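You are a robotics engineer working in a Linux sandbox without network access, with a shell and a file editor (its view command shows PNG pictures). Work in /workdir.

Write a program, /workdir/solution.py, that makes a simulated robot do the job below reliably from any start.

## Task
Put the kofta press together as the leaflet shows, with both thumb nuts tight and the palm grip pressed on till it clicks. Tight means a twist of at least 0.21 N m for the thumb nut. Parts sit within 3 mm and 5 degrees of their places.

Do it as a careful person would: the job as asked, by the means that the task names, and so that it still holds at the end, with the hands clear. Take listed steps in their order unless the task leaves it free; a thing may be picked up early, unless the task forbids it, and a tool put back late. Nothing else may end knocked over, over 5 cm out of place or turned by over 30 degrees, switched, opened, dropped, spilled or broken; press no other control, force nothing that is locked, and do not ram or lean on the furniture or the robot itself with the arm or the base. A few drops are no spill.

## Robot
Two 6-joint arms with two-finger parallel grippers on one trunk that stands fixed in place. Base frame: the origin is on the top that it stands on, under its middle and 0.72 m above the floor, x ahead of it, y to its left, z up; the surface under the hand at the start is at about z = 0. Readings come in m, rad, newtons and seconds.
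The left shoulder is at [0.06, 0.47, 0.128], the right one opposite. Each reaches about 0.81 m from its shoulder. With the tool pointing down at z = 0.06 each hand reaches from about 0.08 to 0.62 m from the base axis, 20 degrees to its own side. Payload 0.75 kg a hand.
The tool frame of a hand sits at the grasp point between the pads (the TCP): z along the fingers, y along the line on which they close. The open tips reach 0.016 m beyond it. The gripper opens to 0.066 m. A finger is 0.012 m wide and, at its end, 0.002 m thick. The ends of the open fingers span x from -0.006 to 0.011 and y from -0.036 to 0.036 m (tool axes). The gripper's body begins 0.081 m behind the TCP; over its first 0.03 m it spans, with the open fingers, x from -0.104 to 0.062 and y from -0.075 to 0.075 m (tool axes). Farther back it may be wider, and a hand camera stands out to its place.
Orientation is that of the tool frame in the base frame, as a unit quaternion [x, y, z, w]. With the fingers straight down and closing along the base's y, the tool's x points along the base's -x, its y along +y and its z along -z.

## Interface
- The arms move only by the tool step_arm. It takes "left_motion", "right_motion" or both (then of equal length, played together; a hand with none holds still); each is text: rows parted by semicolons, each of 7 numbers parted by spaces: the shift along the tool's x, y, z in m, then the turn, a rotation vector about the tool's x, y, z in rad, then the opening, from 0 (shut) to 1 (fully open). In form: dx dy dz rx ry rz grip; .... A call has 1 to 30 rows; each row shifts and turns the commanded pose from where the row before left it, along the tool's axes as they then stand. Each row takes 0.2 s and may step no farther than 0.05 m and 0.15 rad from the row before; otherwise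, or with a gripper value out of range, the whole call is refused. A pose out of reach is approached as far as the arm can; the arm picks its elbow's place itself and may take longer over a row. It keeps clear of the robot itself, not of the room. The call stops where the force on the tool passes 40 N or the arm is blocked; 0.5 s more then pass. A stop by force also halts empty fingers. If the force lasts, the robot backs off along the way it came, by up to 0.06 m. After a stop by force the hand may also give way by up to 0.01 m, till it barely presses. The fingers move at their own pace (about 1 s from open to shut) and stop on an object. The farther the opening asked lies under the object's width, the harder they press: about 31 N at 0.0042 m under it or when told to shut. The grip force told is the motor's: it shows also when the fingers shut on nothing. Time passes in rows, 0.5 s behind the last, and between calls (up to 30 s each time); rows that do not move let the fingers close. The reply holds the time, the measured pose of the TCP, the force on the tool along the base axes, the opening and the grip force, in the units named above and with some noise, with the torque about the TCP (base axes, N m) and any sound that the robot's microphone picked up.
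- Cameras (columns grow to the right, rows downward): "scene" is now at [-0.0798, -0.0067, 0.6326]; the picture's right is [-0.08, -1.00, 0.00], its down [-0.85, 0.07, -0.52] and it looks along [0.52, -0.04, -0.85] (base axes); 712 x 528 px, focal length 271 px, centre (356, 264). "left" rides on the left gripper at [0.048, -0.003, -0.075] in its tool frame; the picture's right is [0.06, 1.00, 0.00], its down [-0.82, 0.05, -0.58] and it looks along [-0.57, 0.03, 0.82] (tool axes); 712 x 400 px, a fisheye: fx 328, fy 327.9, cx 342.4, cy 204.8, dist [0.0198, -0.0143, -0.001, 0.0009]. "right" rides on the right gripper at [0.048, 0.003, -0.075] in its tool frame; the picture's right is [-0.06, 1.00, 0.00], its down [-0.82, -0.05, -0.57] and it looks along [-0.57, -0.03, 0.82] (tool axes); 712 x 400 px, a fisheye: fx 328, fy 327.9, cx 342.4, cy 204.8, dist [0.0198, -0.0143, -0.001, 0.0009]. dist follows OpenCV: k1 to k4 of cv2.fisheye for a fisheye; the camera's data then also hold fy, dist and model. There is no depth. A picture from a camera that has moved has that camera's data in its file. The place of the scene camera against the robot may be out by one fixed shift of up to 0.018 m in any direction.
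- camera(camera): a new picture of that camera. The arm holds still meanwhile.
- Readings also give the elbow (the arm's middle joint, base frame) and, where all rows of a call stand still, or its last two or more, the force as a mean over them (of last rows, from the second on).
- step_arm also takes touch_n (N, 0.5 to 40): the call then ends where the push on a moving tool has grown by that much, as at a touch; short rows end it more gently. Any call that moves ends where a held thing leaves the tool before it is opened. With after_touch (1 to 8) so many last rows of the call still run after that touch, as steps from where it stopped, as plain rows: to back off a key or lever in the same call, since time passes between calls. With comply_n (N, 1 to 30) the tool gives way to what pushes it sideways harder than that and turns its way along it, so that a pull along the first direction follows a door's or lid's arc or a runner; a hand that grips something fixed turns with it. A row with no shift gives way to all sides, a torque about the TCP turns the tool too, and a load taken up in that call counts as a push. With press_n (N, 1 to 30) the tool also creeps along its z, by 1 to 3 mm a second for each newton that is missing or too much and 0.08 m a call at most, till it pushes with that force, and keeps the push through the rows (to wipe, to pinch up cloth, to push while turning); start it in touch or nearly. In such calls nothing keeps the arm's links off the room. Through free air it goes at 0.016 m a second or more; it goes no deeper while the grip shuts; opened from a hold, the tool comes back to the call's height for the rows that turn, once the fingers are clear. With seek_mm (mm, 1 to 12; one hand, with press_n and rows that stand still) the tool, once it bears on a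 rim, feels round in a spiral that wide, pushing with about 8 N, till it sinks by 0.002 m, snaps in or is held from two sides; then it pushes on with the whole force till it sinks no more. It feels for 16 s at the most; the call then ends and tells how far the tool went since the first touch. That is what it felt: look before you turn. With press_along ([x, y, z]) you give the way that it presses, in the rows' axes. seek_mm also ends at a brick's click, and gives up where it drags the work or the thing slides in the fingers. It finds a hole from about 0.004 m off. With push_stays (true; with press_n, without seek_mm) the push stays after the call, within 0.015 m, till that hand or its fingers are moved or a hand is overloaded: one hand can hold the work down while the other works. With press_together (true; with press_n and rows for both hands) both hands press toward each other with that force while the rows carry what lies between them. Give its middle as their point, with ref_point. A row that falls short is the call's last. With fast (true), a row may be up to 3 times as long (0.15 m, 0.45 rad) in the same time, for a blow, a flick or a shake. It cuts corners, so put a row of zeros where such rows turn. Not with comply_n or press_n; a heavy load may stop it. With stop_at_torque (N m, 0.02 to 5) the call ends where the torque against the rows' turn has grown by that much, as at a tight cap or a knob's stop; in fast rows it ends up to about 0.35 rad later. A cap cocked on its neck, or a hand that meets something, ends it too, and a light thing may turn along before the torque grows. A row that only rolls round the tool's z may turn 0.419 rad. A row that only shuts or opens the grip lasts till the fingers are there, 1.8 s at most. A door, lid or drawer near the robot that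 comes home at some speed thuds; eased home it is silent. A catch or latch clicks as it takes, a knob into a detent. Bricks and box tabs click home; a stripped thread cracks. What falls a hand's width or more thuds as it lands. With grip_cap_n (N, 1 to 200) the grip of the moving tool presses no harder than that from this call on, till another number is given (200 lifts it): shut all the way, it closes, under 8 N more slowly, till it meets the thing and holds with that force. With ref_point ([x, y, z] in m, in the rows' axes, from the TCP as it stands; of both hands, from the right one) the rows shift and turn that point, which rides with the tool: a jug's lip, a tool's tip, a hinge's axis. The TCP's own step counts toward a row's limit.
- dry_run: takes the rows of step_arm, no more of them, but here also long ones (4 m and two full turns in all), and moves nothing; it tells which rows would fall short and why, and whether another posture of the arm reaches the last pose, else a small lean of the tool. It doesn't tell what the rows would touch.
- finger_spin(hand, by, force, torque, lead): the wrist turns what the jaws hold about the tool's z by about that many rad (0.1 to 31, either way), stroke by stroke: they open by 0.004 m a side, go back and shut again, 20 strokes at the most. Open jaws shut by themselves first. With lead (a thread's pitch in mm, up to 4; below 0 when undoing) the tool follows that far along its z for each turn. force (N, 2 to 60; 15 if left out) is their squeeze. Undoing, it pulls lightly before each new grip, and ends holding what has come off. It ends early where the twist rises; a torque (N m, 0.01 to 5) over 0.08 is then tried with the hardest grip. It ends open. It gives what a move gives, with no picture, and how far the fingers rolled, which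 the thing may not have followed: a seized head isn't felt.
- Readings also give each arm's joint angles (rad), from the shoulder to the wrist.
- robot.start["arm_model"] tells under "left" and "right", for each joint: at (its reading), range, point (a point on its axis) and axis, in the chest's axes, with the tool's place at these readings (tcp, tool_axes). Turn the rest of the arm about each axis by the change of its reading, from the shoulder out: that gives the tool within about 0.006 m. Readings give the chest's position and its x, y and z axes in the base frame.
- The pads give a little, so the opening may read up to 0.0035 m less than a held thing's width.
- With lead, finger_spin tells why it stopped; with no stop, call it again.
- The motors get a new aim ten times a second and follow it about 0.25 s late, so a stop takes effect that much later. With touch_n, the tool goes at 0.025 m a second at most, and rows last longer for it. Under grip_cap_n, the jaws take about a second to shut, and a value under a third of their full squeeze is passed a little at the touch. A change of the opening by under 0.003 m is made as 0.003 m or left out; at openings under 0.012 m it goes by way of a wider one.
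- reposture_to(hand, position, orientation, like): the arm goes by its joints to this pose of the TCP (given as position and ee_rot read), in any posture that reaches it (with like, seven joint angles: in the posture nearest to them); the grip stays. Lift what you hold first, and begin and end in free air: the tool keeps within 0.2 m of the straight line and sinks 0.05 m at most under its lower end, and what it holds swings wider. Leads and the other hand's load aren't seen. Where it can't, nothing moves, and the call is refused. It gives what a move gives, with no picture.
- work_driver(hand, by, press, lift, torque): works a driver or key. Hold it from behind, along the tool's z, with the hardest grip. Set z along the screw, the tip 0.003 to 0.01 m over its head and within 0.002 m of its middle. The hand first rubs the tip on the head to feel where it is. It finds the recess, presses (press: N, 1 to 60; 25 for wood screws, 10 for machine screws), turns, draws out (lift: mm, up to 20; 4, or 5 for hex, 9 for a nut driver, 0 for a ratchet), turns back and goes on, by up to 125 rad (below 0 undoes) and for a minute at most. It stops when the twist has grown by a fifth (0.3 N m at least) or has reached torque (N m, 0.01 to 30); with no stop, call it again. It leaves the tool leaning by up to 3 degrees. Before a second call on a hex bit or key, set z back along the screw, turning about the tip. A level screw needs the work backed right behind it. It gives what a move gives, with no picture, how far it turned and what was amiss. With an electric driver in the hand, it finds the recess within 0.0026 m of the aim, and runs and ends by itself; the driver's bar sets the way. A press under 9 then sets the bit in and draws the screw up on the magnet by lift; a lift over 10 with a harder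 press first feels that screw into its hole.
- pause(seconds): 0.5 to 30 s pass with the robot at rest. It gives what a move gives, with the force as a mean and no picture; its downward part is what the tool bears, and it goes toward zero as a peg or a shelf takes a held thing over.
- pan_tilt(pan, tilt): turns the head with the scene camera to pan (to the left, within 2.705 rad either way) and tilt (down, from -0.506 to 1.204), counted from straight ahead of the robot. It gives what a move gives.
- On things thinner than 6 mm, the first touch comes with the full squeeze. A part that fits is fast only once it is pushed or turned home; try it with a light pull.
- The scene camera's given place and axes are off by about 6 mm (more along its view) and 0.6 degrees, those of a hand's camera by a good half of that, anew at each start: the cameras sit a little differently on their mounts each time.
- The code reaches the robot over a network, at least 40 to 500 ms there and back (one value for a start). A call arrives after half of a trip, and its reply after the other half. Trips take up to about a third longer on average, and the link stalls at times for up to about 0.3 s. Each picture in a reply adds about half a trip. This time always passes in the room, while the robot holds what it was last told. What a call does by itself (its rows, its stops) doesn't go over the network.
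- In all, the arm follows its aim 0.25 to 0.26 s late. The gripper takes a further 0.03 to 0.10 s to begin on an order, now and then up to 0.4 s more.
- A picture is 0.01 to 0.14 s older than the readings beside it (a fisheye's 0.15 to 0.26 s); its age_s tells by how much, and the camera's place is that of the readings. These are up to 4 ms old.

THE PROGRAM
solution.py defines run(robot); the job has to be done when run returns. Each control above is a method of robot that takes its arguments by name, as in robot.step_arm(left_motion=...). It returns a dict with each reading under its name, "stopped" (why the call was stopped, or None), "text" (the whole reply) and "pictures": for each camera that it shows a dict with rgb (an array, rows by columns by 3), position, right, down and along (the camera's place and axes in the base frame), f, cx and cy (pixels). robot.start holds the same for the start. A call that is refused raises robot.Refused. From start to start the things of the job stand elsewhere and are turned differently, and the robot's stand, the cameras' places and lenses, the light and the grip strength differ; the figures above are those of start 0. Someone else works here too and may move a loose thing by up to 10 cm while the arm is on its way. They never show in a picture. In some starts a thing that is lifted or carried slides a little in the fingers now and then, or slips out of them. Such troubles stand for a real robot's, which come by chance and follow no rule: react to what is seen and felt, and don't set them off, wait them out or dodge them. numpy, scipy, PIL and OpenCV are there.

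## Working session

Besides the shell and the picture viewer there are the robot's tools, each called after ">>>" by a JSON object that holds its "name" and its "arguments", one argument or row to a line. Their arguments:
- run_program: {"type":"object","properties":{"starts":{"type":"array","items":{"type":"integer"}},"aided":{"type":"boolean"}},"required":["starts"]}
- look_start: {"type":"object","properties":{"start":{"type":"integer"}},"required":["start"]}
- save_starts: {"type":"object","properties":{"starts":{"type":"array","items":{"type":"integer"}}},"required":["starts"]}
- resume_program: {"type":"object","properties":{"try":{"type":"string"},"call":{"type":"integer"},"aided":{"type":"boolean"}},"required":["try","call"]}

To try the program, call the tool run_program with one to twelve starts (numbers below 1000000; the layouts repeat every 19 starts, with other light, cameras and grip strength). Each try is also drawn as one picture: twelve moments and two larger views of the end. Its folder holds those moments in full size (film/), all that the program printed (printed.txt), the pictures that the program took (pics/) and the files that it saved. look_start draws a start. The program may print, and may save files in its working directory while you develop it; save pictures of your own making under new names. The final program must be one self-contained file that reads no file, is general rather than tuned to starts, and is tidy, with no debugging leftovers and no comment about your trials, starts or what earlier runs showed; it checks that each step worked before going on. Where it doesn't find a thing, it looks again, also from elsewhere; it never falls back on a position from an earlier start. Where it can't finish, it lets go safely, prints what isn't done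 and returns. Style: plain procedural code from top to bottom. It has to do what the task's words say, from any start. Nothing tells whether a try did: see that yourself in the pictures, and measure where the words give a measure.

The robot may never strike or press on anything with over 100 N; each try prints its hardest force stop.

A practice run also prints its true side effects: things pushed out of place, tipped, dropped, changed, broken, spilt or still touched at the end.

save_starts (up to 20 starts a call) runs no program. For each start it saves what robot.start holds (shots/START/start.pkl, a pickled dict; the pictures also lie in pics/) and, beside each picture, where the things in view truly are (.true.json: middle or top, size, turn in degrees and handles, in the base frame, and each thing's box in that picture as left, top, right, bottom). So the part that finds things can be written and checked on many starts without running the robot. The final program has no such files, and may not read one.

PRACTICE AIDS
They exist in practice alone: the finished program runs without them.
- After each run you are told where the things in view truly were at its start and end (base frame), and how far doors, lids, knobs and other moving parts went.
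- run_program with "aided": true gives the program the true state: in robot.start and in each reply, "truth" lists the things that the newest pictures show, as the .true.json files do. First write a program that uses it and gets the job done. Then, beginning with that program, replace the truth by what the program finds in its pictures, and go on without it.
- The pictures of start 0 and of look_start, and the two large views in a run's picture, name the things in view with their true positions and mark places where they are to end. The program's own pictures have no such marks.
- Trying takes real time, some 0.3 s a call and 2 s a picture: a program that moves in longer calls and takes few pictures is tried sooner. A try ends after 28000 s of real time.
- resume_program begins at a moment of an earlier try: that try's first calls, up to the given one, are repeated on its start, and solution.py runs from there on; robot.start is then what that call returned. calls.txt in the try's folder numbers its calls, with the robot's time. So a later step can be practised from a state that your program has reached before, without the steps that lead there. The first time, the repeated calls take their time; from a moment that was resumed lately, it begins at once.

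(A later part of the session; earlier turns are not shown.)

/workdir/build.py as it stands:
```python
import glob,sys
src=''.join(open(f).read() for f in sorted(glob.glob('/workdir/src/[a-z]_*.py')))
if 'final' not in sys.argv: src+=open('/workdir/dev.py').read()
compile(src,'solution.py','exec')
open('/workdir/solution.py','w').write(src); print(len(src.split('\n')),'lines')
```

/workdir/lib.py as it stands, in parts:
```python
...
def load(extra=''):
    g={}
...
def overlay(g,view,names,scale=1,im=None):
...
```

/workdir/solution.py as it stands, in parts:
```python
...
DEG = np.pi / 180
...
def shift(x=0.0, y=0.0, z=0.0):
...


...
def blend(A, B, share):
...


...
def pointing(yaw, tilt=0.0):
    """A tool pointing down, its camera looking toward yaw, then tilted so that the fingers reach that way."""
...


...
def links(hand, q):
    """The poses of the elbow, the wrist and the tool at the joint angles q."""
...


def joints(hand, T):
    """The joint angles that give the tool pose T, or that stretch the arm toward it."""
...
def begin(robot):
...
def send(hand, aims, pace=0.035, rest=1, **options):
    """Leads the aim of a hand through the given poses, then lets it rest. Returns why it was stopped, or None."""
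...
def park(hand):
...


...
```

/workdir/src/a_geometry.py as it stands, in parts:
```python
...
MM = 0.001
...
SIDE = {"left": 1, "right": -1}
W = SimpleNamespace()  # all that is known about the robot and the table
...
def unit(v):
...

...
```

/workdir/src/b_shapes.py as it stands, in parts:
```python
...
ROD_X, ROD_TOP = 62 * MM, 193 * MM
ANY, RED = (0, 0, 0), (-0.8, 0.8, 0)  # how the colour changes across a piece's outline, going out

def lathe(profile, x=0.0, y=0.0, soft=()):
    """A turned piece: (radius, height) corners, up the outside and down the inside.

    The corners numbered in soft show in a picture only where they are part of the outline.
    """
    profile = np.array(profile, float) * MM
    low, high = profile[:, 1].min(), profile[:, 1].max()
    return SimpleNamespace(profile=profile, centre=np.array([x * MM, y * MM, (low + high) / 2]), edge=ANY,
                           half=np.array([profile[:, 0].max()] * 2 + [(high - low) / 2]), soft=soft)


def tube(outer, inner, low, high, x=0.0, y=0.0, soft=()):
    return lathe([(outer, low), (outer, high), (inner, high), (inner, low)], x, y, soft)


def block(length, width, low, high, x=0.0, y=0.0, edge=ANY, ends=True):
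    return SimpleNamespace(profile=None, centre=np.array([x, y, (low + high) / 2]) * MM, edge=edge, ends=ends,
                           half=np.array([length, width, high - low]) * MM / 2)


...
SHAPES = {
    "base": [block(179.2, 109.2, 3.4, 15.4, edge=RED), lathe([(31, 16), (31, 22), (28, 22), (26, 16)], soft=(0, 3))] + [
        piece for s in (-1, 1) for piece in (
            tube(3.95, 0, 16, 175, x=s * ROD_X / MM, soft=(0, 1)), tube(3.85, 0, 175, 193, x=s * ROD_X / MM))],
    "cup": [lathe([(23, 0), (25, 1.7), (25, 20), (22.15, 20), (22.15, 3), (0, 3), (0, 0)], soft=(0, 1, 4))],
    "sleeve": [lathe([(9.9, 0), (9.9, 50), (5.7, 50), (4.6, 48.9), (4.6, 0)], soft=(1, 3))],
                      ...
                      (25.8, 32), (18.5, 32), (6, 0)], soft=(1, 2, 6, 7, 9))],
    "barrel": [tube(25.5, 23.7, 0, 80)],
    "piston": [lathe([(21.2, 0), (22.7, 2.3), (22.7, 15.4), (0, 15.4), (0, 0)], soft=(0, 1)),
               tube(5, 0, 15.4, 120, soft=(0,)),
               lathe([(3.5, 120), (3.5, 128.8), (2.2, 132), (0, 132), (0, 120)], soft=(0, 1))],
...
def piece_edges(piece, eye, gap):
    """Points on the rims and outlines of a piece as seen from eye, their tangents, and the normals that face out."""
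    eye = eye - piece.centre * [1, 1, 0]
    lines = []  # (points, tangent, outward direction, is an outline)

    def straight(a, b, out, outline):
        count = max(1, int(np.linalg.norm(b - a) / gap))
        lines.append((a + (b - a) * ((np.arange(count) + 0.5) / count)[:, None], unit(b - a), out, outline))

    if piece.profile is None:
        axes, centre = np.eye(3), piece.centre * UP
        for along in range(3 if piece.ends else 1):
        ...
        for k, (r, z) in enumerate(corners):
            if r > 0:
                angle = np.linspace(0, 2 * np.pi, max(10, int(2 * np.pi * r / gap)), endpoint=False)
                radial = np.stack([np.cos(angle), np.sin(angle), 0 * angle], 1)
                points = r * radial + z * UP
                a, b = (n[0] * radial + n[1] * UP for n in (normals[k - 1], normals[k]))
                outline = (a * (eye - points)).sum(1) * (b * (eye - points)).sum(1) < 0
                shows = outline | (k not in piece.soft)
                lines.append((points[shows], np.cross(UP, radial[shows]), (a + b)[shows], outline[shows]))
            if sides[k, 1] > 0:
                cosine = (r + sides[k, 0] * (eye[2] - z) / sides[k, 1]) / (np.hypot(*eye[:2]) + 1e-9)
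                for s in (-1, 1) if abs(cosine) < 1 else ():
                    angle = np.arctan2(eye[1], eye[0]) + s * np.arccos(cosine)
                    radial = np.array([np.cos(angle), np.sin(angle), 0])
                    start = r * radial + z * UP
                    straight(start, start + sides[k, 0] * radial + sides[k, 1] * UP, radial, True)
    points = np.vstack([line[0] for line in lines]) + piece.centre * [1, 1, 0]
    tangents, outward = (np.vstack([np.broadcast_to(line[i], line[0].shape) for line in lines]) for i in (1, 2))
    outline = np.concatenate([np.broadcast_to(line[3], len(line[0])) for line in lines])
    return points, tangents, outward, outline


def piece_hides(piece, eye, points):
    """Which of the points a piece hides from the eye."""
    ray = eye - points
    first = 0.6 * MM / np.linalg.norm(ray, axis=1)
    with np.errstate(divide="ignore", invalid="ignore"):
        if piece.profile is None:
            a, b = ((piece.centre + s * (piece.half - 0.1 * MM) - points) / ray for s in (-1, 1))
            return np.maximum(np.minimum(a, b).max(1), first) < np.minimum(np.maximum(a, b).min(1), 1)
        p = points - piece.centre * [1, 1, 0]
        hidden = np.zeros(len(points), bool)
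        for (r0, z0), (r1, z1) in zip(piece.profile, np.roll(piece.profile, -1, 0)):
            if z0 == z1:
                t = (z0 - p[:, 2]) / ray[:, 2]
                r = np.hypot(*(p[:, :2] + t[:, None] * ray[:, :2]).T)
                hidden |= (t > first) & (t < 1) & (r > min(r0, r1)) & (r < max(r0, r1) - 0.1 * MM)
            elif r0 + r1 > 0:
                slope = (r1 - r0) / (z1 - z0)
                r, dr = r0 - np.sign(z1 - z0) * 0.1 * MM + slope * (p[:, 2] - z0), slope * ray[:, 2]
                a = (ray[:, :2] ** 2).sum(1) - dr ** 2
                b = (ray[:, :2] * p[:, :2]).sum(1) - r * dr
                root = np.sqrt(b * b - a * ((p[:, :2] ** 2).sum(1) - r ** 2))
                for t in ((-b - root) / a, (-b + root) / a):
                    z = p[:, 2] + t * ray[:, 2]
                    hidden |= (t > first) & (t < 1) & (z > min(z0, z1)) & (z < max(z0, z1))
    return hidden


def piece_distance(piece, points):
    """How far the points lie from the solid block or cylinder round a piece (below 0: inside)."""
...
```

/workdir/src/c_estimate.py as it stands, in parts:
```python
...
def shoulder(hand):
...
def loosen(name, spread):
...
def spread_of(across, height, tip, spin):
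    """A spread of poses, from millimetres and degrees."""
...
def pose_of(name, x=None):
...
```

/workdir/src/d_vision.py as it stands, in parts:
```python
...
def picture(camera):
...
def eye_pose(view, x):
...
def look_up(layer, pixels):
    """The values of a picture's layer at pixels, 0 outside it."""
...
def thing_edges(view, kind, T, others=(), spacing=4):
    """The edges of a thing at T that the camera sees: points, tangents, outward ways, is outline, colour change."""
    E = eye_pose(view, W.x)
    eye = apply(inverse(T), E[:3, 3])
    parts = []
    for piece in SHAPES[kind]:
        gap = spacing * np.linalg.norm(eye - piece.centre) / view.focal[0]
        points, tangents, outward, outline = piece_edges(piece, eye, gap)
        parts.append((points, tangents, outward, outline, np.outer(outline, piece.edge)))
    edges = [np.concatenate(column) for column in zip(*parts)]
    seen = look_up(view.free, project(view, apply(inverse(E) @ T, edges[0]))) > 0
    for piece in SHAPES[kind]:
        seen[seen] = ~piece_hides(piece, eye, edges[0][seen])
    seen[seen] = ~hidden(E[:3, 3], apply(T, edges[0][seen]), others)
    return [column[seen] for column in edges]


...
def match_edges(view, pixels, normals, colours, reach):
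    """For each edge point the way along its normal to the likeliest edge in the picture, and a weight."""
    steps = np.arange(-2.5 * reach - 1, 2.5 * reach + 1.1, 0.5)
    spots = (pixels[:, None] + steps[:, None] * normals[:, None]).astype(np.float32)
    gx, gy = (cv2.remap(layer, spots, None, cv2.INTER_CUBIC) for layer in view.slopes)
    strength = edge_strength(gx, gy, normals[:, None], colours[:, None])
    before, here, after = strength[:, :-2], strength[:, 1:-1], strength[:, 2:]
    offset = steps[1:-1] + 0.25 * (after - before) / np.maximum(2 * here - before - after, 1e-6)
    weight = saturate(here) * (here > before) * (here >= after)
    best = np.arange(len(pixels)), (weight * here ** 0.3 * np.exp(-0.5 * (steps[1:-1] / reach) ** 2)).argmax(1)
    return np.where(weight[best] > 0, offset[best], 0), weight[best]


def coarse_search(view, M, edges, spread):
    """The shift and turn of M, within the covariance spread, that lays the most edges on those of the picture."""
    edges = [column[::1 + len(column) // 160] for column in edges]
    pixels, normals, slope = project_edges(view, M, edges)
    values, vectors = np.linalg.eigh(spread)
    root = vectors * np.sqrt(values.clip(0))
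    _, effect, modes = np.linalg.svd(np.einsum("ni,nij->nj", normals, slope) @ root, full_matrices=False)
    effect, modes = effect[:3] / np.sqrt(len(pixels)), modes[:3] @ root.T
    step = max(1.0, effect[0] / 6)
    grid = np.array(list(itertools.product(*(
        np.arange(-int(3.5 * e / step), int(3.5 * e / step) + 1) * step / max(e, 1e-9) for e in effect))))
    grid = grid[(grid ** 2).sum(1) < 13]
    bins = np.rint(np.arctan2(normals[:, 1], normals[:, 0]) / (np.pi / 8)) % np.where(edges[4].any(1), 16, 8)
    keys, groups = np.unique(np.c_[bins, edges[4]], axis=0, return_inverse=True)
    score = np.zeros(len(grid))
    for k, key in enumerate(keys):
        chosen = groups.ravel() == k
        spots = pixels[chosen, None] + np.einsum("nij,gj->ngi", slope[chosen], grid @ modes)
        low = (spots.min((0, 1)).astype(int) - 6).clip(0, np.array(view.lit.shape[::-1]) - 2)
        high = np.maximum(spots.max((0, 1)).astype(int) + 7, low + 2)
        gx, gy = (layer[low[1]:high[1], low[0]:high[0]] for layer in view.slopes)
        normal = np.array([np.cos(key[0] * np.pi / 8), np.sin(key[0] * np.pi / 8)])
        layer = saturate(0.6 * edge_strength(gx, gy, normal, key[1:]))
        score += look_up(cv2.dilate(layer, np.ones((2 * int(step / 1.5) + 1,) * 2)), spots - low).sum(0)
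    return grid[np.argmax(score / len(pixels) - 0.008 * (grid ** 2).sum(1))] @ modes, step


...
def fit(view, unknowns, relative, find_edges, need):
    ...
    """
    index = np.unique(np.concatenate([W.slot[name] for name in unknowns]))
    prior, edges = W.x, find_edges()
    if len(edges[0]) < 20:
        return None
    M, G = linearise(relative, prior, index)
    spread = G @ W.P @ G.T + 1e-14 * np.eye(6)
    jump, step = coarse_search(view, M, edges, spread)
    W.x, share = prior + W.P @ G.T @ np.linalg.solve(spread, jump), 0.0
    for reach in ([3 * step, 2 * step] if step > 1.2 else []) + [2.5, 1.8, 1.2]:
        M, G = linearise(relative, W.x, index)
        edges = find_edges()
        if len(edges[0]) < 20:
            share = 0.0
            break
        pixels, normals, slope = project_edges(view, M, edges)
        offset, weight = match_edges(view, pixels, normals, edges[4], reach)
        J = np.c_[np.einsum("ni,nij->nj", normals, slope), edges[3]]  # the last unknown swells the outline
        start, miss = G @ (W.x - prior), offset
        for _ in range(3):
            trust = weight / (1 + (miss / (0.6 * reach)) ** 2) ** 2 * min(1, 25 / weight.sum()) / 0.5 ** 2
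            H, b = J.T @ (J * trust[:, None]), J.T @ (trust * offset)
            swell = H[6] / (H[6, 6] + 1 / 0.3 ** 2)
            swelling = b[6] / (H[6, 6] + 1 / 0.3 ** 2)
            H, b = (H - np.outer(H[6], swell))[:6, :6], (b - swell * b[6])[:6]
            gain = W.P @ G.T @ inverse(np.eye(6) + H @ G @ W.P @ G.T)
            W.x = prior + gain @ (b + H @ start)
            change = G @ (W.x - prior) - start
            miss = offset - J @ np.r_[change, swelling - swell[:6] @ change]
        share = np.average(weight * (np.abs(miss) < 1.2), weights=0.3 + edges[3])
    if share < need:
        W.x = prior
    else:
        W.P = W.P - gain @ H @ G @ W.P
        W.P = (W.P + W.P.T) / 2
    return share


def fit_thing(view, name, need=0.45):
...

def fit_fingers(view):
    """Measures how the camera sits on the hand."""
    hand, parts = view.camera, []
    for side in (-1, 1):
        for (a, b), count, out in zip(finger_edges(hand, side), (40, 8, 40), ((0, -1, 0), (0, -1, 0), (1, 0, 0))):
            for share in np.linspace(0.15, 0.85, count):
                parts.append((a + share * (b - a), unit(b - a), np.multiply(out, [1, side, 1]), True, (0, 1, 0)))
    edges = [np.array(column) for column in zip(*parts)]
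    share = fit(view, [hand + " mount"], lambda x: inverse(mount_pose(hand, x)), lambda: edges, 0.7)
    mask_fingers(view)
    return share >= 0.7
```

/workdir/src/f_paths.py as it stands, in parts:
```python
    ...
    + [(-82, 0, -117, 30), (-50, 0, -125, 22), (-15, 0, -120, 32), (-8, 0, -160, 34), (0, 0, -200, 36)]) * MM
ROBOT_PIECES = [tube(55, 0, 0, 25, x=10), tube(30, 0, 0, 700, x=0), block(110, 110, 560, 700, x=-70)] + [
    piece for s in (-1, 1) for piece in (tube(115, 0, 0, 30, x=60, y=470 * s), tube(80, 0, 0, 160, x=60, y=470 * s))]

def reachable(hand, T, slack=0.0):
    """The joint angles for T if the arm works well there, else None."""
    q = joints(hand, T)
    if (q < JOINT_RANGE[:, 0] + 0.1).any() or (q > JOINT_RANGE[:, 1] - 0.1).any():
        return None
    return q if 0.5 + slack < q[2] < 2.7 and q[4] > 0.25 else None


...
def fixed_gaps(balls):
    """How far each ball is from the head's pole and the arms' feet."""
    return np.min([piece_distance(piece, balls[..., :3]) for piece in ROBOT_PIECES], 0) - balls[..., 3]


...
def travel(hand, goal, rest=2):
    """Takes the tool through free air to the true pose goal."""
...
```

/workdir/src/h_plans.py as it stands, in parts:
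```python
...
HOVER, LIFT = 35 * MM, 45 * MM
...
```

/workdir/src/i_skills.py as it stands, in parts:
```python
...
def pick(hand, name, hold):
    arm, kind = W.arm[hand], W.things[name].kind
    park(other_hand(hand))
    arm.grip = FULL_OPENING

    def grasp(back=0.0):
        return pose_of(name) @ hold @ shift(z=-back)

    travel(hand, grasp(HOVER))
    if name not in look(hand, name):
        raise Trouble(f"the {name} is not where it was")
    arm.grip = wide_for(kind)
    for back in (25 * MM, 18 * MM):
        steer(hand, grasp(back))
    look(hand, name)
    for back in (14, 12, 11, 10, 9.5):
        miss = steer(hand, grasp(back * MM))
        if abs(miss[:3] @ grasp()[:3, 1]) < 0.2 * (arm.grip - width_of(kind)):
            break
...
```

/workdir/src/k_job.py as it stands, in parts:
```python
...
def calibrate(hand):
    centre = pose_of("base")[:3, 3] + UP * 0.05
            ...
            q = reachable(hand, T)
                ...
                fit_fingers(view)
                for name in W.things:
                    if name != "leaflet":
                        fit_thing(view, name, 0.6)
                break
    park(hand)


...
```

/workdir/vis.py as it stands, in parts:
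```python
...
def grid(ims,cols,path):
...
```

```bash
cd /workdir; cat > sh.py <<'EOF'
"""sh.py run n1 n2 ... : sheet of overlay pictures (turned upright)"""
import sys,glob,cv2,vis
d=glob.glob(f'/workdir/runs/{sys.argv[1]}*')[0]
ns=[a for a in sys.argv[2:] if a.isdigit()]
ims=[cv2.imread(f'{d}/o{int(n):03d}.jpg') for n in ns]
if 'c' in sys.argv: ims=[i[:330,170:520] for i in ims]
vis.grid(ims,min(len(ims),4 if 'c' in sys.argv else 2),'/workdir/v/a.png')
EOF
cut -c1-330 runs/008_start0/log.txt | head -40; python sh.py 008 2 5 8 9
```

```text
   2 travel left [270. 560. 340.] tilt 10 miss [-1.7 -1.9  2.8]
   4 travel right [ 270. -560.  340.] tilt 10 miss [-1.1  2.3  3.9]
   5 pic 1 scene 
   5 CALIBRATE left
   7  travel left [246.4 211.8 254. ] tilt 10 miss [ 0.1 -0.8 -3.4]
   8  pic 2 left base:0.79 e[ 0 -1 1] t0/0; cup:0.75 e[ 1 -2 0] t0/0; cradle:0.73 e[0 1 0] t0/0; nozzle:0.75 e[-1 1 0] t0/0; piston:0.69 e[-1 -1 0] t0/0; guide:0.83 e[-1 0 -1] t0/0; yoke:0.82 e[0 1 0] t0/0; nut:0.89 e[-1 0 0] t0/0; rest:0.81 e[0 0 0] t0/0; board:0.98 e[0 0 0] t0/0;
   9  travel left [192.1 109.3 254. ] tilt 10 miss [ 0.6 -1.7  1.2]
  10  pic 3 left base:0.80 e[-1 0 0] t0/0; sleeve:0.96 e[0 0 0] t0/0; sleeve 2:0.95 e[0 1 0] t0/0; cradle:0.76 e[0 1 0] t0/0; nozzle:0.91 e[-1 0 0] t0/0; barrel:0.68 e[-1 -2 0] t0/0; piston:0.86 e[-1 -1 0] t0/0; guide:0.92 e[ 0 0 -1] t0/0; nut:0.93 e[-1 -1 0] t0/0; nut 2:0.87 e[-1 0 0] t0/0; rest:0.73 e[0 0 0] t0/0; board:0.79 e
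  11  travel left [357.3 245.9 254. ] tilt 10 miss [-1.7  1.2  3.6]
  12  pic 4 left base:0.80 e[-1 0 0] t0/0; cup:0.61 e[ 3 -1 0] t0/0; cradle:0.83 e[0 1 0] t0/0; nozzle:0.81 e[-1 0 0] t0/0; barrel:0.79 e[-1 -2 0] t0/0; piston:0.63 e[ 0 -1 0] t0/0; guide:0.87 e[ 0 0 -1] t0/0; grip:0.79 e[-1 1 0] t0/0; board:0.97 e[0 0 0] t0/0;
  13  travel left [203.  269.3 170.9] tilt 35 miss [ 0.1 -0.1 -0.6]
  14  pic 5 left base:0.78 e[-1 0 0] t0/0; cup:0.62 e[ 4 -1 0] t0/0; sleeve 2:0.89 e[0 1 0] t0/0; cradle:0.88 e[0 1 0] t0/0; nozzle:0.86 e[-1 0 0] t0/0; piston:0.59 e[ 0 -1 0] t0/0; guide:0.81 e[0 0 0] t0/0; yoke:0.88 e[0 1 0] t0/0; nut:0.95 e[-1 -1 0] t0/0; rest:0.83 e[0 0 0] t0/0; board:0.96 e[0 0 0] t0/0;
  16  travel left [270. 560. 340.] tilt 10 miss [2.3 0.2 1.6]
  16 CALIBRATE right
  18  travel right [268.3 -37.8 254. ] tilt 10 miss [-0.   2.4 -2.1]
  19  pic 6 right base:0.52 e[-1 0 0] t0/0; cup:0.59 e[ 3 -1 0] t0/0; sleeve:0.71 e[0 1 0] t0/0; sleeve 2:0.16 e[0 1 0] t0/0; cradle:0.10 e[0 1 0] t0/0; nozzle:0.13 e[-1 0 0] t0/0; yoke:0.24 e[0 1 0] t0/0; rest:0.22 e[0 0 0] t0/0; board:0.03 e[0 0 0] t0/0;
  20  travel right [394.  -82.5 224.6] tilt 20 miss [ 1.   2.6 -2.6]
  21  pic 7 right base:0.14 e[-1 0 0] t0/0; sleeve:0.81 e[0 1 0] t0/0; sleeve 2:0.20 e[0 1 0] t0/0; cradle:0.16 e[0 1 0] t0/0; nozzle:0.01 e[-1 0 0] t0/0; guide:0.06 e[0 0 0] t0/0; yoke:0.20 e[0 1 0] t0/0; nut:0.20 e[-1 -1 0] t0/0; nut 2:0.11 e[-1 0 0] t0/0; rest:0.21 e[0 0 0] t0/0; board:0.14 e[0 0 0] t0/0;
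  22  travel right [ 236.1 -102.2  170.9] tilt 35 miss [-2.6  0.7  3. ]
  23  pic 8 right base:0.13 e[-1 0 0] t0/0; cup:0.36 e[ 3 -1 0] t0/0; sleeve:0.27 e[0 1 0] t0/0; sleeve 2:0.22 e[0 1 0] t0/0; cradle:0.13 e[0 1 0] t0/0; nozzle:0.00 e[-1 0 0] t0/0; piston:0.33 e[ 0 -1 0] t0/0; guide:0.22 e[0 0 0] t0/0; yoke:0.26 e[0 1 0] t0/0; rest:0.27 e[0 0 0] t0/0; board:0.22 e[0 0 0] t0/0;
  25  travel right [ 270. -560.  340.] tilt 10 miss [-1.5  4.2  8. ]
  25 PICK cup right tilt 50 q=[ 0.2  0.9  1.1  0.8  1.6 -2.2] cpu 14 real 69
  27  travel right [ 502.6 -241.3   45.6] tilt 50 miss [-1.7 -0.8 -2.1]
  28  pic 9 right base:0.22 e[-1 0 0] t0/0; cup:0.33 e[ 3 -1 0] t0/0;
  28  TROUBLE the cup is not where it was
  28 Traceback (most recent call last):
  File "solution.py", line 1178, in run
    try: _run(Spy(robot))
         ~~~~^^^^^^^^^^^^
  File "solution.py", line 1089, in run
    pick(plan[1], name, plan[2])
    ~~~~^^^^^^^^^^^^^^^^^^^^^^^^
  File "solution.py", line 1146, in g
    try: r=f(*a,**k)
           ~^^^^^^^^
  File "solution.py", line 974, in pick
    raise Trouble(f"the {name} is not where it was")
<run_path>.Trouble: the cup is not where it was

  28 END cpu 14.395412004999999 real 75.76655220985413
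```

View /workdir/v/a.png

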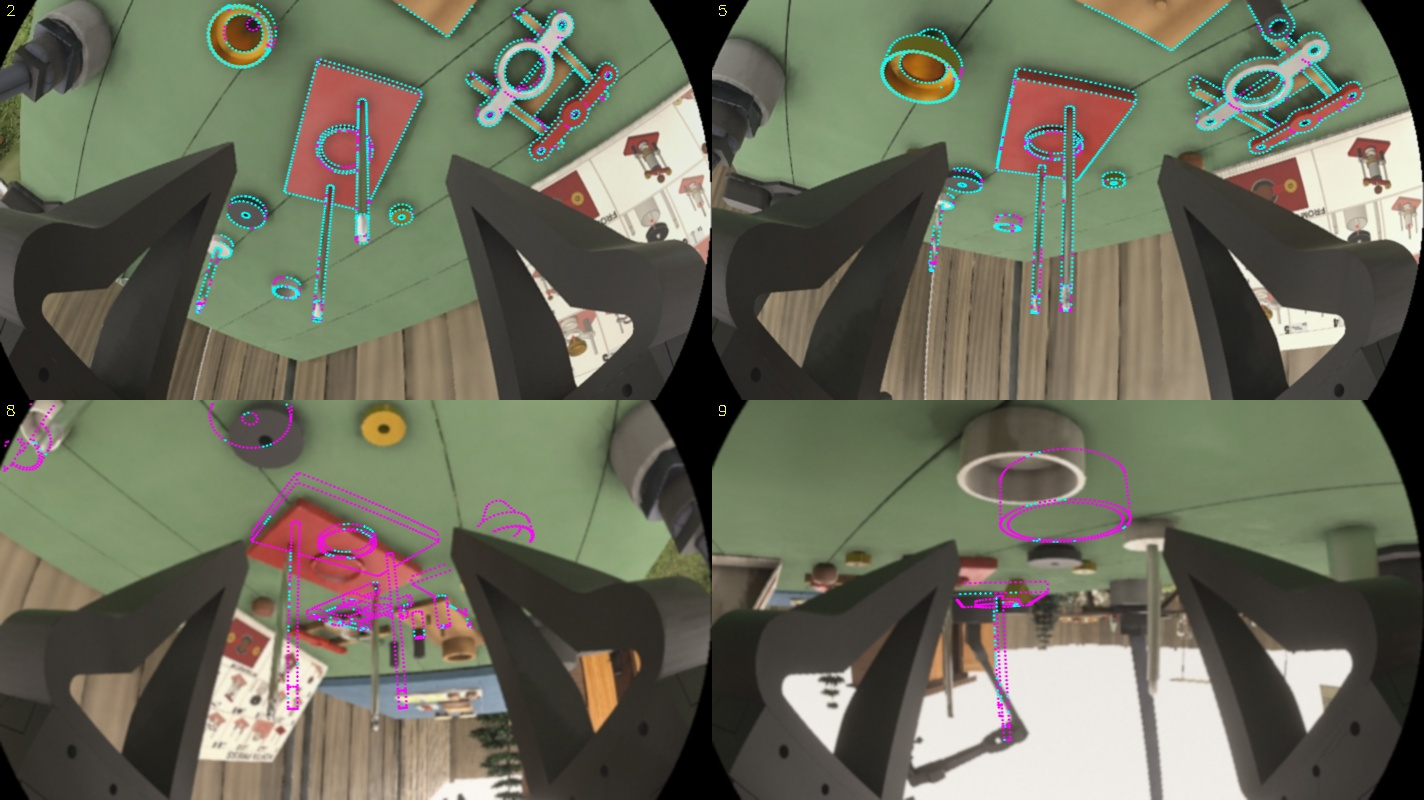

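```bash
cd /workdir; cat >> lib.py <<'EOF'
_cache={}
def shots(run):
    if run not in _cache: _cache[run]=pickle.load(open(glob.glob(f'/workdir/runs/{run}*/shots.pkl')[0],'rb'))
    return _cache[run]
def restore(g,run,n):
    import copy
    s=shots(run)[n-1]; vars(g['W']).update(copy.deepcopy(s['state']))
    pic={**s['pic'],'rgb':cv2.imdecode(s['pic']['rgb'],cv2.IMREAD_UNCHANGED)}
    return g['make_view'](s['camera'],pic),s
EOF
cat > t6.py <<'EOF'
import lib,vis
g=lib.load(); globals().update(g)
ims=[]
for n in (6,7):
    v,s=lib.restore(g,'008',6)
    if n==7:
        keep=(W.x.copy(),W.P.copy()); v,s=lib.restore(g,'008',7); W.x,W.P=keep
    print(fit_fingers(v)); a=lib.overlay(g,v,['base'])
    print(fit_thing(v,'base',0.0)); ims+=[a,lib.overlay(g,v,W.things)]
vis.grid(ims,2,'v/a.png')
EOF
python t6.py
```

```text
True
0.5223812972039044
True
0.6925884783864752
```

View /workdir/v/a.png

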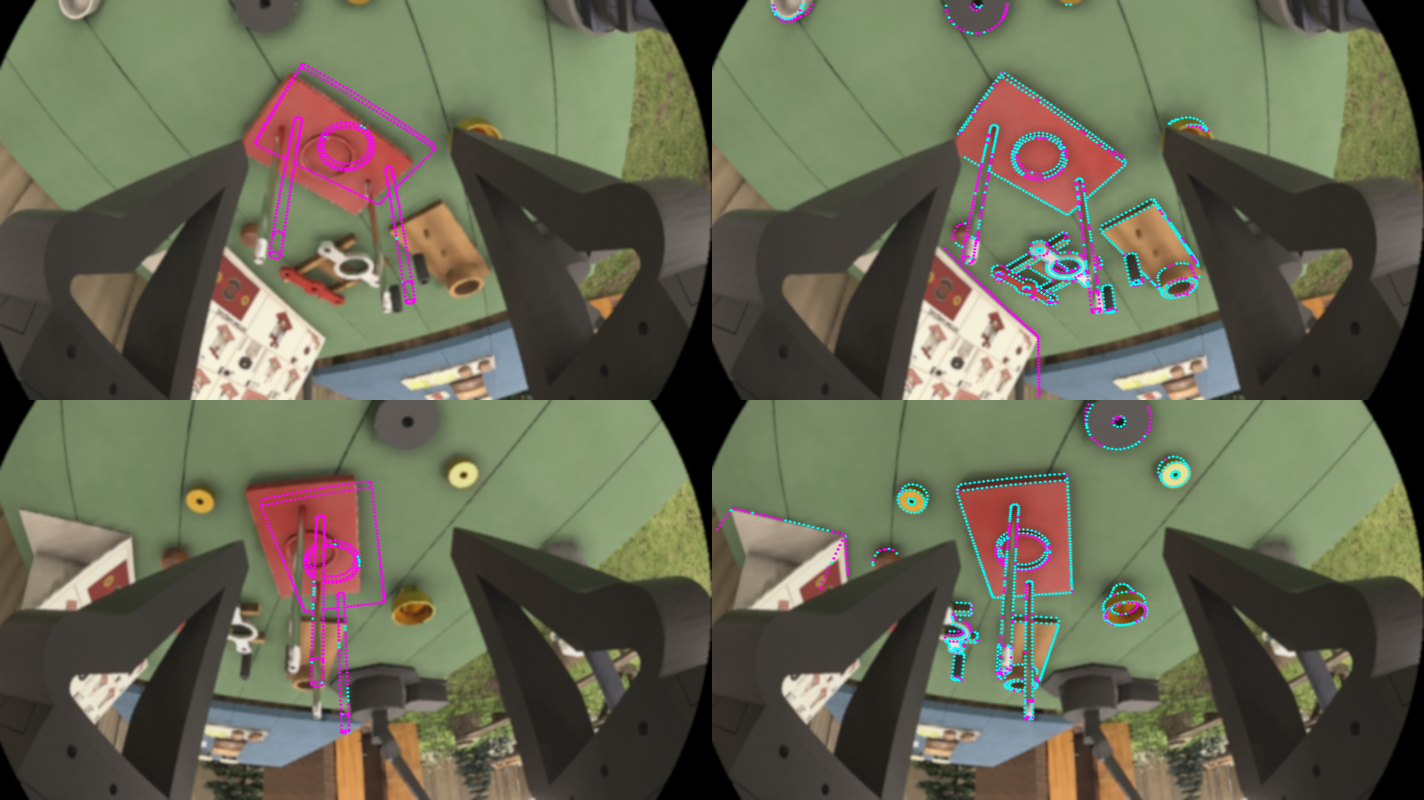

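```bash
cd /workdir; python - <<'EOF'
s=open('src/b_shapes.py').read()
s=s.replace('''def lathe(profile, x=0.0, y=0.0, soft=()):''','''def lathe(profile, x=0.0, soft=(), sides=1.0):''')
s=s.replace('''    The corners numbered in soft show in a picture only where they are part of the outline.
''','''    The corners numbered in soft show in a picture only where they are part of the outline. sides tells how much the
    straight outlines count there; those of polished steel are faint.
''')
s=s.replace('''centre=np.array([x * MM, y * MM, (low + high) / 2]), edge=ANY,
                           half=np.array([profile[:, 0].max()] * 2 + [(high - low) / 2]), soft=soft)''','''centre=np.array([x * MM, 0, (low + high) / 2]), edge=ANY,
                           half=np.array([profile[:, 0].max()] * 2 + [(high - low) / 2]), soft=soft, sides=sides)''')
s=s.replace('''def tube(outer, inner, low, high, x=0.0, y=0.0, soft=()):
    return lathe([(outer, low), (outer, high), (inner, high), (inner, low)], x, y, soft)''','''def tube(outer, inner, low, high, **more):
    return lathe([(outer, low), (outer, high), (inner, high), (inner, low)], **more)''')
s=s.replace('''def block(length, width, low, high, x=0.0, y=0.0, edge=ANY, ends=True):
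    return SimpleNamespace(profile=None, centre=np.array([x, y, (low + high) / 2]) * MM, edge=edge, ends=ends,
                           half=np.array([length, width, high - low]) * MM / 2)''','''def block(length, width, low, high, x=0.0, edge=ANY, ends=True):
    return SimpleNamespace(profile=None, centre=np.array([x, 0, (low + high) / 2]) * MM, edge=edge, ends=ends,
                           half=np.array([length, width, high - low]) * MM / 2, sides=1.0)''')
s=s.replace('''            tube(3.95, 0, 16, 175, x=s * ROD_X / MM, soft=(0, 1)), tube(3.85, 0, 175, 193, x=s * ROD_X / MM))],''','''            tube(3.95, 0, 16, 175, x=s * ROD_X / MM, soft=(0, 1), sides=0.15),
            tube(3.85, 0, 175, 193, x=s * ROD_X / MM, soft=(0, 1), sides=2))],''')
s=s.replace('"barrel": [tube(25.5, 23.7, 0, 80)]','"barrel": [tube(25.5, 23.7, 0, 80, sides=0.4)]').replace("tube(5, 0, 15.4, 120, soft=(0,)),","tube(5, 0, 15.4, 120, soft=(0,), sides=0.3),")
s=s.replace('''"""Points on the rims and outlines of a piece as seen from eye, their tangents, and the normals that face out."""''','''"""Points on the edges of a piece as seen from eye: tangents, outward ways, is outline, colour change, worth."""''')
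s=s.replace("lines = []  # (points, tangent, outward direction, is an outline)","lines = []")
s=s.replace('''        lines.append((a + (b - a) * ((np.arange(count) + 0.5) / count)[:, None], unit(b - a), out, outline))''','''        points = a + (b - a) * ((np.arange(count) + 0.5) / count)[:, None]
        lines.append((points, unit(b - a), out, outline, piece.sides))''')
s=s.replace("(a + b)[shows], outline[shows]))","(a + b)[shows], outline[shows], 1.0))")
s=s.replace('''    outline = np.concatenate([np.broadcast_to(line[3], len(line[0])) for line in lines])
    return points, tangents, outward, outline''','''    outline, worth = (np.concatenate([np.broadcast_to(line[i], len(line[0])) for line in lines]) for i in (3, 4))
    return points, tangents, outward, outline, np.outer(outline, piece.edge), worth * np.where(outline, 1, 0.4)''')
s=s.replace("eye = eye - piece.centre * [1, 1, 0]","eye = eye - piece.centre * [1, 0, 0]").replace("+ piece.centre * [1, 1, 0]","+ piece.centre * [1, 0, 0]").replace("points - piece.centre * [1, 1, 0]","points - piece.centre * [1, 0, 0]")
open('src/b_shapes.py','w').write(s)

s=open('src/f_paths.py').read()
a=s.index('ROBOT_PIECES'); b=s.index('def reachable')
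s=s[:a]+'''HEAD_PIECES = [tube(55, 0, 0, 25, x=10), tube(30, 0, 0, 700), block(110, 110, 560, 700, x=-70)]
FOOT_PIECES = [tube(115, 0, 0, 30), tube(80, 0, 0, 160)]


'''+s[b:]
s=s.replace('''    return np.min([piece_distance(piece, balls[..., :3]) for piece in ROBOT_PIECES], 0) - balls[..., 3]''','''    feet = [piece_distance(piece, balls[..., :3] - shoulder(hand) * [1, 1, 0]) for hand in SIDE for piece in FOOT_PIECES]
    return np.min(feet + [piece_distance(piece, balls[..., :3]) for piece in HEAD_PIECES], 0) - balls[..., 3]''')
open('src/f_paths.py','w').write(s)

s=open('src/d_vision.py').read()
s=s.replace('''    """The edges of a thing at T that the camera sees: points, tangents, outward ways, is outline, colour change."""''','''    """The edges of a thing at T that the camera sees, as piece_edges gives them."""''')
s=s.replace('''    parts = []
    for piece in SHAPES[kind]:
        gap = spacing * np.linalg.norm(eye - piece.centre) / view.focal[0]
        points, tangents, outward, outline = piece_edges(piece, eye, gap)
        parts.append((points, tangents, outward, outline, np.outer(outline, piece.edge)))
''','''    parts = [piece_edges(piece, eye, spacing * np.linalg.norm(eye - piece.centre) / view.focal[0])
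             for piece in SHAPES[kind]]
''')
s=s.replace('''    steps = np.arange(-2.5 * reach - 1, 2.5 * reach + 1.1, 0.5)
''','''    steps = np.arange(-2.5 * np.max(reach) - 1, 2.5 * np.max(reach) + 1.1, 0.5)
''')
s=s.replace('''    best = np.arange(len(pixels)), (weight * here ** 0.3 * np.exp(-0.5 * (steps[1:-1] / reach) ** 2)).argmax(1)
''','''    nearness = np.exp(-0.5 * (steps[1:-1] / np.reshape(reach, (-1, 1))) ** 2)
    best = np.arange(len(pixels)), (weight * here ** 0.3 * nearness).argmax(1)
''')
s=s.replace('''        score += look_up(cv2.dilate(layer, np.ones((2 * int(step / 1.5) + 1,) * 2)), spots - low).sum(0)
    return grid[np.argmax(score / len(pixels) - 0.008 * (grid ** 2).sum(1))] @ modes, step''','''        score += edges[5][chosen] @ look_up(cv2.dilate(layer, np.ones((2 * int(step / 1.5) + 1,) * 2)), spots - low)
    return grid[np.argmax(score / edges[5].sum() - 0.008 * (grid ** 2).sum(1))] @ modes, step''')
s=s.replace('''    W.x, share = prior + W.P @ G.T @ np.linalg.solve(spread, jump), 0.0
    for reach in ([3 * step, 2 * step] if step > 1.2 else []) + [2.5, 1.8, 1.2]:''','''    W.x, share = prior + W.P @ G.T @ np.linalg.solve(spread, jump), 0.0
    left = np.zeros((6, 6))
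    for least in ([3 * step, 2 * step, 1.5 + step / 2] if step > 1.2 else []) + [2.5, 1.8, 1.2]:''')
s=s.replace('''        offset, weight = match_edges(view, pixels, normals, edges[4], reach)
        J = np.c_[np.einsum("ni,nij->nj", normals, slope), edges[3]]  # the last unknown swells the outline
''','''        J = np.c_[np.einsum("ni,nij->nj", normals, slope), edges[3]]  # the last unknown swells the outline
        reach = np.sqrt(least ** 2 + (4 * (J[:, :6] @ left * J[:, :6]).sum(1)).clip(0, 16))
        offset, weight = match_edges(view, pixels, normals, edges[4], reach)
''')
s=s.replace('''            trust = weight / (1 + (miss / (0.6 * reach)) ** 2) ** 2 * min(1, 25 / weight.sum()) / 0.5 ** 2
''','''            trust = edges[5] * weight / (1 + (miss / (0.6 * reach)) ** 2) ** 2 / max(1, edges[5].sum() / 30) / 0.5 ** 2
''')
s=s.replace('''        share = np.average(weight * (np.abs(miss) < 1.2), weights=0.3 + edges[3])
''','''        left = spread - G @ gain @ H @ spread
        share = np.average(weight * (np.abs(miss) < 1.3), weights=edges[5])
''')
s=s.replace("True, (0, 1, 0)))","True, (0, 1, 0), 1.0))")
s=s.replace('''def fit_fingers''','''def fit_near_things(view):
    """Fits those things that are large in the picture."""
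    eye = eye_pose(view, W.x)[:3, 3]
    sizes = {name: SHAPES[thing.kind][0].half.max() / np.linalg.norm(pose_of(name)[:3, 3] - eye)
             for name, thing in W.things.items() if name not in ("base", "leaflet")}
    for name in sorted(sizes, key=sizes.get, reverse=True):
        if sizes[name] > 0.06:
            fit_thing(view, name, 0.62)


def fit_fingers''')
open('src/d_vision.py','w').write(s)

s=open('src/k_job.py').read()
s=s.replace('''                for name in W.things:
                    if name != "leaflet":
                        fit_thing(view, name, 0.6)
''','''                if fit_thing(view, "base", 0.55) >= 0.55:
                    fit_near_things(view)
''')
open('src/k_job.py','w').write(s)
s=open('src/i_skills.py').read()
s=s.replace('''    travel(hand, grasp(HOVER))
''','''    travel(hand, grasp(HOVER))
    loosen(name, spread_of(2, 0, 0, 1))
''')
open('src/i_skills.py','w').write(s)
EOF
python t6.py; python build.py
```

```text
True
0.7351746948036464
True
0.7484401840996255
1198 lines
```

>>> {"name": "run_program", "arguments": {
  "starts": [0],
  "aided": true
}}

```text
start 0: the program ran to its end; ended at 203 s after 91 calls; force stops 0; side effects: press leg0 is still touched; picture: runs/009_start0/film.png
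truly, at the start (base frame, m): press base middle [0.343, 0.095, 0.096], turned 116.0 degrees; drip cup middle [0.478, -0.216, 0.01], turned -94.0 degrees; leg sleeve middle [0.366, 0.428, 0.025], turned 159.0 degrees; leg sleeve middle [0.298, 0.338, 0.037], turned -17.0 degrees; ring cradle middle [0.397, 0.3, 0.02], turned -73.0 degrees; brass nozzle middle [0.181, 0.136, 0.022], turned -52.0 degrees; steel barrel middle [0.229, -0.361, 0.04], turned -124.0 degrees; piston middle [0.327, -0.197, 0.066], turned -39.0 degrees; barrel guide middle [0.318, -0.085, 0.009], turned 175.0 degrees; yoke bar middle [0.483, 0.326, 0.02], turned -73.0 degrees; thumb nut middle [0.476, 0.066, 0.007], turned -165.0 degrees; thumb nut middle [0.238, -0.06, 0.007], turned -123.0 degrees; palm grip middle [0.501, 0.171, 0.014], turned 151.0 degrees; wooden rest middle [0.435, 0.312, 0.008], turned -73.0 degrees; drying board middle [0.252, 0.364, 0.022], turned -77.0 degrees; leaflet middle [0.671, 0.357, 0.133], turned -93.0 degrees
truly, at the end (base frame, m): press base middle [0.343, 0.095, 0.096], turned 116.0 degrees; drip cup middle [0.343, 0.095, 0.026], turned 161.0 degrees; leg sleeve middle [0.37, 0.039, 0.214], turned 35.0 degrees; leg sleeve middle [0.298, 0.338, 0.037], turned -17.0 degrees; ring cradle middle [0.397, 0.3, 0.02], turned -73.0 degrees; brass nozzle middle [0.181, 0.136, 0.022], turned -52.0 degrees; steel barrel middle [0.229, -0.361, 0.04], turned -124.0 degrees; piston middle [0.327, -0.197, 0.066], turned -39.0 degrees; barrel guide middle [0.318, -0.085, 0.009], turned 175.0 degrees; yoke bar middle [0.483, 0.326, 0.02], turned -73.0 degrees; thumb nut middle [0.476, 0.066, 0.007], turned -165.0 degrees; thumb nut middle [0.238, -0.06, 0.007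], turned -123.0 degrees; palm grip middle [0.501, 0.171, 0.014], turned 151.0 degrees; wooden rest middle [0.435, 0.312, 0.008], turned -73.0 degrees; drying board middle [0.252, 0.364, 0.022], turned -77.0 degrees

  File "solution.py", line 1193, in run
    try: _run(Spy(robot))
         ~~~~^^^^^^^^^^^^
  File "solution.py", line 1105, in run
    set_down(plan[1], places)
    ~~~~~~~~^^^^^^^^^^^^^^^^^
  File "solution.py", line 1161, in g
    try: r=f(*a,**k)
           ~^^^^^^^^
  File "solution.py", line 1046, in set_down
    raise Trouble(f"the {name} is stuck")
<run_path>.Trouble: the sleeve is stuck
```

```bash
cd /workdir; sed -n '/PICK cup/,$p' runs/009_start0/log.txt | cut -c1-170 | sed 's/  */ /g' | head -75
```

```text
 25 PICK cup right tilt 50 q=[ 0.2 0.9 1.1 0.8 1.6 -2.2] cpu 9 real 66
 27 travel right [ 499.2 -241.4 45.6] tilt 50 miss [ 0.2 -0.6 -2.1]
 28 pic 9 right base:0.63 e[-1 0 0] t0/0; cup:0.88 e[ 0 -1 0] t0/0;
 29 steer z=39.3 miss [-1.6 0.2 -0.1 -0.3 -0.2 0.1] trim [-1.1 0.1 -0.1] F [3.8 1. 0.7] w 66.1
 30 steer z=34.8 miss [ 0.2 0.1 3.1 -0.3 -0.6 0.1] trim [-1. 0.2 2.1] F [ 5.2 1.7 -1.3] w 66.1
 31 pic 10 right base:0.63 e[-1 0 0] t0/0; cup:0.80 e[ 0 -1 0] t0/0;
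 32 steer z=32.3 miss [ 0.9 -0.6 5.1 0.1 -0.7 0.2] trim [-0.3 -0.2 5.6] F [ 8.2 1.9 -2.1] w 66.1
 33 steer z=25.8 miss [ 1.1 -0.5 3.8 0.2 -0.5 -0.2] trim [ 0.2 -0.4 7.5] F [ 7.4 1.5 -3.1] w 66.1
 34 steer z=23.3 miss [ 0.3 0.4 2.7 0.1 -0.1 -0.1] trim [ 0.4 -0.2 8.9] F [ 8.2 1.1 -2.7] w 66.1
 35 grip 0 -> 48.3 31.2N
 36 steer z=65.8 miss [ 1.3 0.6 4.9 0.2 -0.2 -0.1] trim [ 0.4 -0.2 8.9] F [ 1.6 -0.2 -3.5] w 48.3
 37 pic 11 right base:0.40 e[-1 0 0] t0/0; cup:0.84 e[0 0 0] t1/0 L[-0.2 0.2 -1. -0. 1.1 0. ];
 37 SET_DOWN right
 39 travel right [337.2 92.1 229. ] tilt 51 miss [ 0.4 0.7 -2.2]
 40 pic 12 right base:0.67 e[-1 0 0] t0/0; cup:0.62 e[-1 0 0] t0/1 L[-0.2 0.1 -1. 0. 1. -0. ];
 41 steer z=189.0 miss [-0.5 0.7 -6. -0.4 0.3 0.2] trim [-0.3 0.5 -4.2] F [0.6 0.5 1.3] w 48.3
 42 steer z=149.0 miss [ 0.2 -0.5 -2.4 -0.1 0.1 -0.1] trim [-0.2 0.1 -5.8] F [0.4 1.5 1.5] w 48.3
 43 steer z=109.0 miss [ 0.3 0.1 -0.9 -0.2 -0.2 0. ] trim [-0. 0.2 -6.5] F [ 0.5 -0.1 1.8] w 48.3
 44 steer z=69.0 miss [-0.9 -0.6 -1.1 -0.3 0.2 0.1] trim [-0.6 -0.2 -7.3] F [-0.2 1.5 1.6] w 48.3
 45 steer z=53.7 miss [-0.1 -0.5 0.9 0.5 -0.2 -0.2] trim [-0.7 -0.6 -6.6] F [-0.4 0.1 2.4] w 48.3
 46 steer z=49.7 miss [-1. -0.4 0. 0.1 0.2 0.1] trim [-1.4 -0.8 -6.6] F [-0.1 0. 1.7] w 48.3
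 47 pic 13 right base:0.68 e[-1 0 0] t0/0; cup:0.61 e[-1 0 0] t0/1 L[-0.2 0. -1. 0. 1. -0.1];
 48 steer z=47.7 miss [ 0.6 -0.2 -0.1 -0.3 -0. 0.2] trim [-1. -1. -6.7] F [-1.2 1.2 1.1] w 48.3
 49 steer z=46.7 miss [ 0.5 -0.6 -0.2 -0.1 0.2 -0.2] trim [-0.7 -1.4 -6.8] F [0. 1.4 2.1] w 48.3
 50 steer z=45.7 miss [ 0.8 -0.2 -0.2 -0. 0. -0.1] trim [-0.1 -1.6 -6.9] F [-0.4 -0.2 1.8] w 48.3
 51 steer z=45.2 miss [ 0.1 -0.1 -0.1 -0. -0.1 -0.1] trim [-0. -1.7 -7. ] F [-0.5 0.3 1.3] w 48.3
 52 pic 14 right base:0.69 e[-1 0 0] t0/0; cup:0.69 e[-1 -1 0] t0/1 L[-0.2 0. -1. 0. 1. -0.1];
 53 steer z=37.7 miss [ 0.1 0.4 -0.4 0.1 0. -0.2] trim [ 0. -1.6 -7.2] F [-1.7 0.5 2.6] w 48.3
 54 steer z=35.7 miss [ 0.4 0.1 -1.9 -0.1 0.1 -0.2] trim [ 0.1 -1.5 -7.7] F [-3.2 -6.2 6.1] w 48.3
 55 steer z=34.2 miss [-0.1 -0.2 -3.7 -0.2 0.2 -0.1] trim [ 0.1 -1.5 -7.7] F [-3.3 -8. 8.7] w 48.3
 56 pic 15 right base:0.69 e[-1 0 0] t0/0; cup:0.73 e[-2 0 0] t0/1 L[-0.2 0. -0.9 0. 1. -0.1];
 58 grip 66 -> 66.1 0.1N
 59 steer z=70.5 miss [ 1. 2.5 17. 1.9 -0.4 -0.1] trim [0.5 1.3 8.5] F [ 0.1 1.3 -3.1] w 66.1
 60 pic 16 right base:0.72 e[-1 0 0] t0/0; cup:0.86 e[-1 0 0] t0/0 L[ 0. 0.2 0.5 -0.3 0.1 -0. ];
 61 steer z=233.8 miss [-2.2 -3.4 9.2 0.8 -0.1 -0.2] trim [0.5 1.3 8.5] F [ 0.2 1.4 -1.5] w 66.1
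 61 PICK sleeve left tilt 50 q=[ 0.4 0.5 1.7 -0.4 1.7 -0.4] cpu 16 real 122
 63 travel right [ 270. -560. 340.] tilt 10 miss [-3.1 3.3 4.1]
 65 travel left [389.1 399.5 68.2] tilt 50 miss [ 0. 1.1 -3.6]
 66 pic 17 left sleeve:0.85 e[-1 1 0] t0/0;
 67 steer z=61.8 miss [ 0.7 2.9 0.4 0.3 -0.4 0.1] trim [0.5 2.1 0.3] F [ 2.2 -2.8 -0.7] w 36.0
 68 steer z=57.3 miss [ 0.4 -0. 3.2 -0. -0.5 -0. ] trim [0.7 2. 2.5] F [ 4.5 -1.7 -2.1] w 36.0
 69 pic 18 left sleeve:0.79 e[0 1 0] t0/0;
 70 steer z=54.8 miss [ 0.2 -0.1 2.4 -0.2 -0.5 0.2] trim [0.9 1.9 4.2] F [ 5.7 -2.7 -1.9] w 36.0
 71 steer z=48.3 miss [-0.1 0.8 1.2 0. -0.3 0.1] trim [0.8 2.3 4.8] F [ 4.8 -2. -2.4] w 36.0
 72 steer z=45.8 miss [-0.1 0.7 0.1 0.1 -0.2 0.2] trim [0.8 2.7 4.9] F [ 5.9 -2.3 -1.9] w 36.0
 73 grip 0 -> 17.5 30.7N
 74 steer z=90.9 miss [ 3.2 -1.2 1.5 0. -0.2 -0.1] trim [0.8 2.7 4.9] F [-0.6 -0.5 -2.9] w 17.5
 75 pic 19 left sleeve:0.93 e[-1 1 0] t0/0 L[-0.7 0.1 -1.1 -0. -0. -0.2];
 75 SET_DOWN left
 77 travel left [360.4 37.2 258.6] tilt 50 miss [ 3.2 1.1 -5.2]
 78 pic 20 left base:0.72 e[-1 0 0] t0/0; sleeve:0.84 e[0 1 2] t0/0 L[-0.7 0.1 -1.2 -0. -0.1 -0.2];
 79 steer z=250.5 miss [ 3.5 2.1 -3.5 -0.3 0.2 0.2] trim [ 2.4 1.4 -2.4] F [ 0. -2.8 1.9] w 17.5
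 80 steer z=246.5 miss [ 0.7 0. 1.4 -0.3 0.1 -0.2] trim [ 2.9 1.5 -1.4] F [ 1.2 -3.4 1.2] w 17.5
 81 pic 21 left base:0.69 e[-1 0 0] t0/0; sleeve:0.80 e[-1 1 2] t0/0 L[-0.7 0.1 -1.2 -0. -0. -0.2];
 82 steer z=244.5 miss [-1. 0.9 1.4 -0. 0.1 0. ] trim [ 2.3 2.1 -0.4] F [ 0.5 -2.9 1.1] w 17.5
 83 steer z=243.5 miss [-1. 0.9 1.4 -0.1 0.1 0.1] trim [1.6 2.7 0.5] F [ 0.4 -4.4 1.3] w 17.5
 84 steer z=242.5 miss [-0.4 -0.5 4.9 -0.5 -0.3 -0.1] trim [1.3 2.3 4. ] F [ 0.5 -4.1 0.3] w 17.5
 85 steer z=242.0 miss [-0.4 -0.6 4. -0.5 -0.4 0. ] trim [1. 2. 6.7] F [-0.4 2.3 -2.5] w 17.5
 86 steer z=241.5 miss [-0.1 -0.7 2.9 -0.4 -0.4 0.1] trim [0.9 1.5 8.8] F [-0.9 1.6 -2.1] w 17.5
 87 steer z=241.0 miss [-0.4 -0.2 1.9 -0. -0.2 -0. ] trim [ 0.6 1.4 10.1] F [ 1.8 -3. -0.9] w 17.5
 88 pic 22 left base:0.79 e[-1 0 0] t0/0; sleeve:0.80 e[-1 1 2] t0/0 L[-0.7 0.1 -1.2 -0. -0. -0.2];
 89 steer z=234.5 miss [-1. -0.1 -3.6 -0. 0.3 -0.2] trim [0.3 1.4 9. ] F [ 0.4 -6.6 3.6] w 17.5
 90 steer z=230.5 miss [-0.5 -0.3 -7.3 0.2 0.7 -0.2] trim [0.2 1.3 6.8] F [ 1.7 -5.2 2.2] w 17.5
 91 pic 23 left base:0.79 e[-1 0 0] t0/0; sleeve:0.82 e[0 0 2] t1/0 L[-0.7 0.1 -1.2 -0. -0. -0.2];
 91 TROUBLE the sleeve is stuck
 91 Traceback (most recent call last):
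 File "solution.py", line 1193, in run
 try: _run(Spy(robot))
 ~~~~^^^^^^^^^^^^
 File "solution.py", line 1105, in run
 set_down(plan[1], places)
 ~~~~~~~~^^^^^^^^^^^^^^^^^
 File "solution.py", line 1161, in g
 try: r=f(*a,**k)
 ~^^^^^^^^
```

```bash
cd /workdir; cat > explore2.py <<'EOF'
import pickle
def run(robot):
    begin(robot); rng=np.random.default_rng(1); out=[]
    park('left');park('right')
    for h,p,tilt,dy in (('right',(0.3,-0.03,0.27),50,0),('left',(0.27,0.08,0.25),0,40)):
        T=shift(*p)@pointing(outward(h,p)+dy*DEG,tilt*DEG); travel(h,T); q0=joints(h,T); q=q0.copy()
        for k in range(90):
            size=[0.004,0.01,0.02,0.04][k%4]
            q=q+rng.normal(size=6)*size-0.25*(q-q0)*(k%4==3)
            n=1 if k<45 else 3
            a=W.arm[h]; start=a.aim; end=links(h,q)[2]
            send(h,[blend(start,end,(i+1)/n) for i in range(n)],rest=1)
            out.append((h,n,q.copy(),joints(h,a.read),np.delete(W.reply[h+'_joint angles'],2)))
        park(h)
    pickle.dump(out,open('fr.pkl','wb'))
EOF
cat src/[a-f]_*.py explore2.py > solution.py
```

```text
(no output)
```

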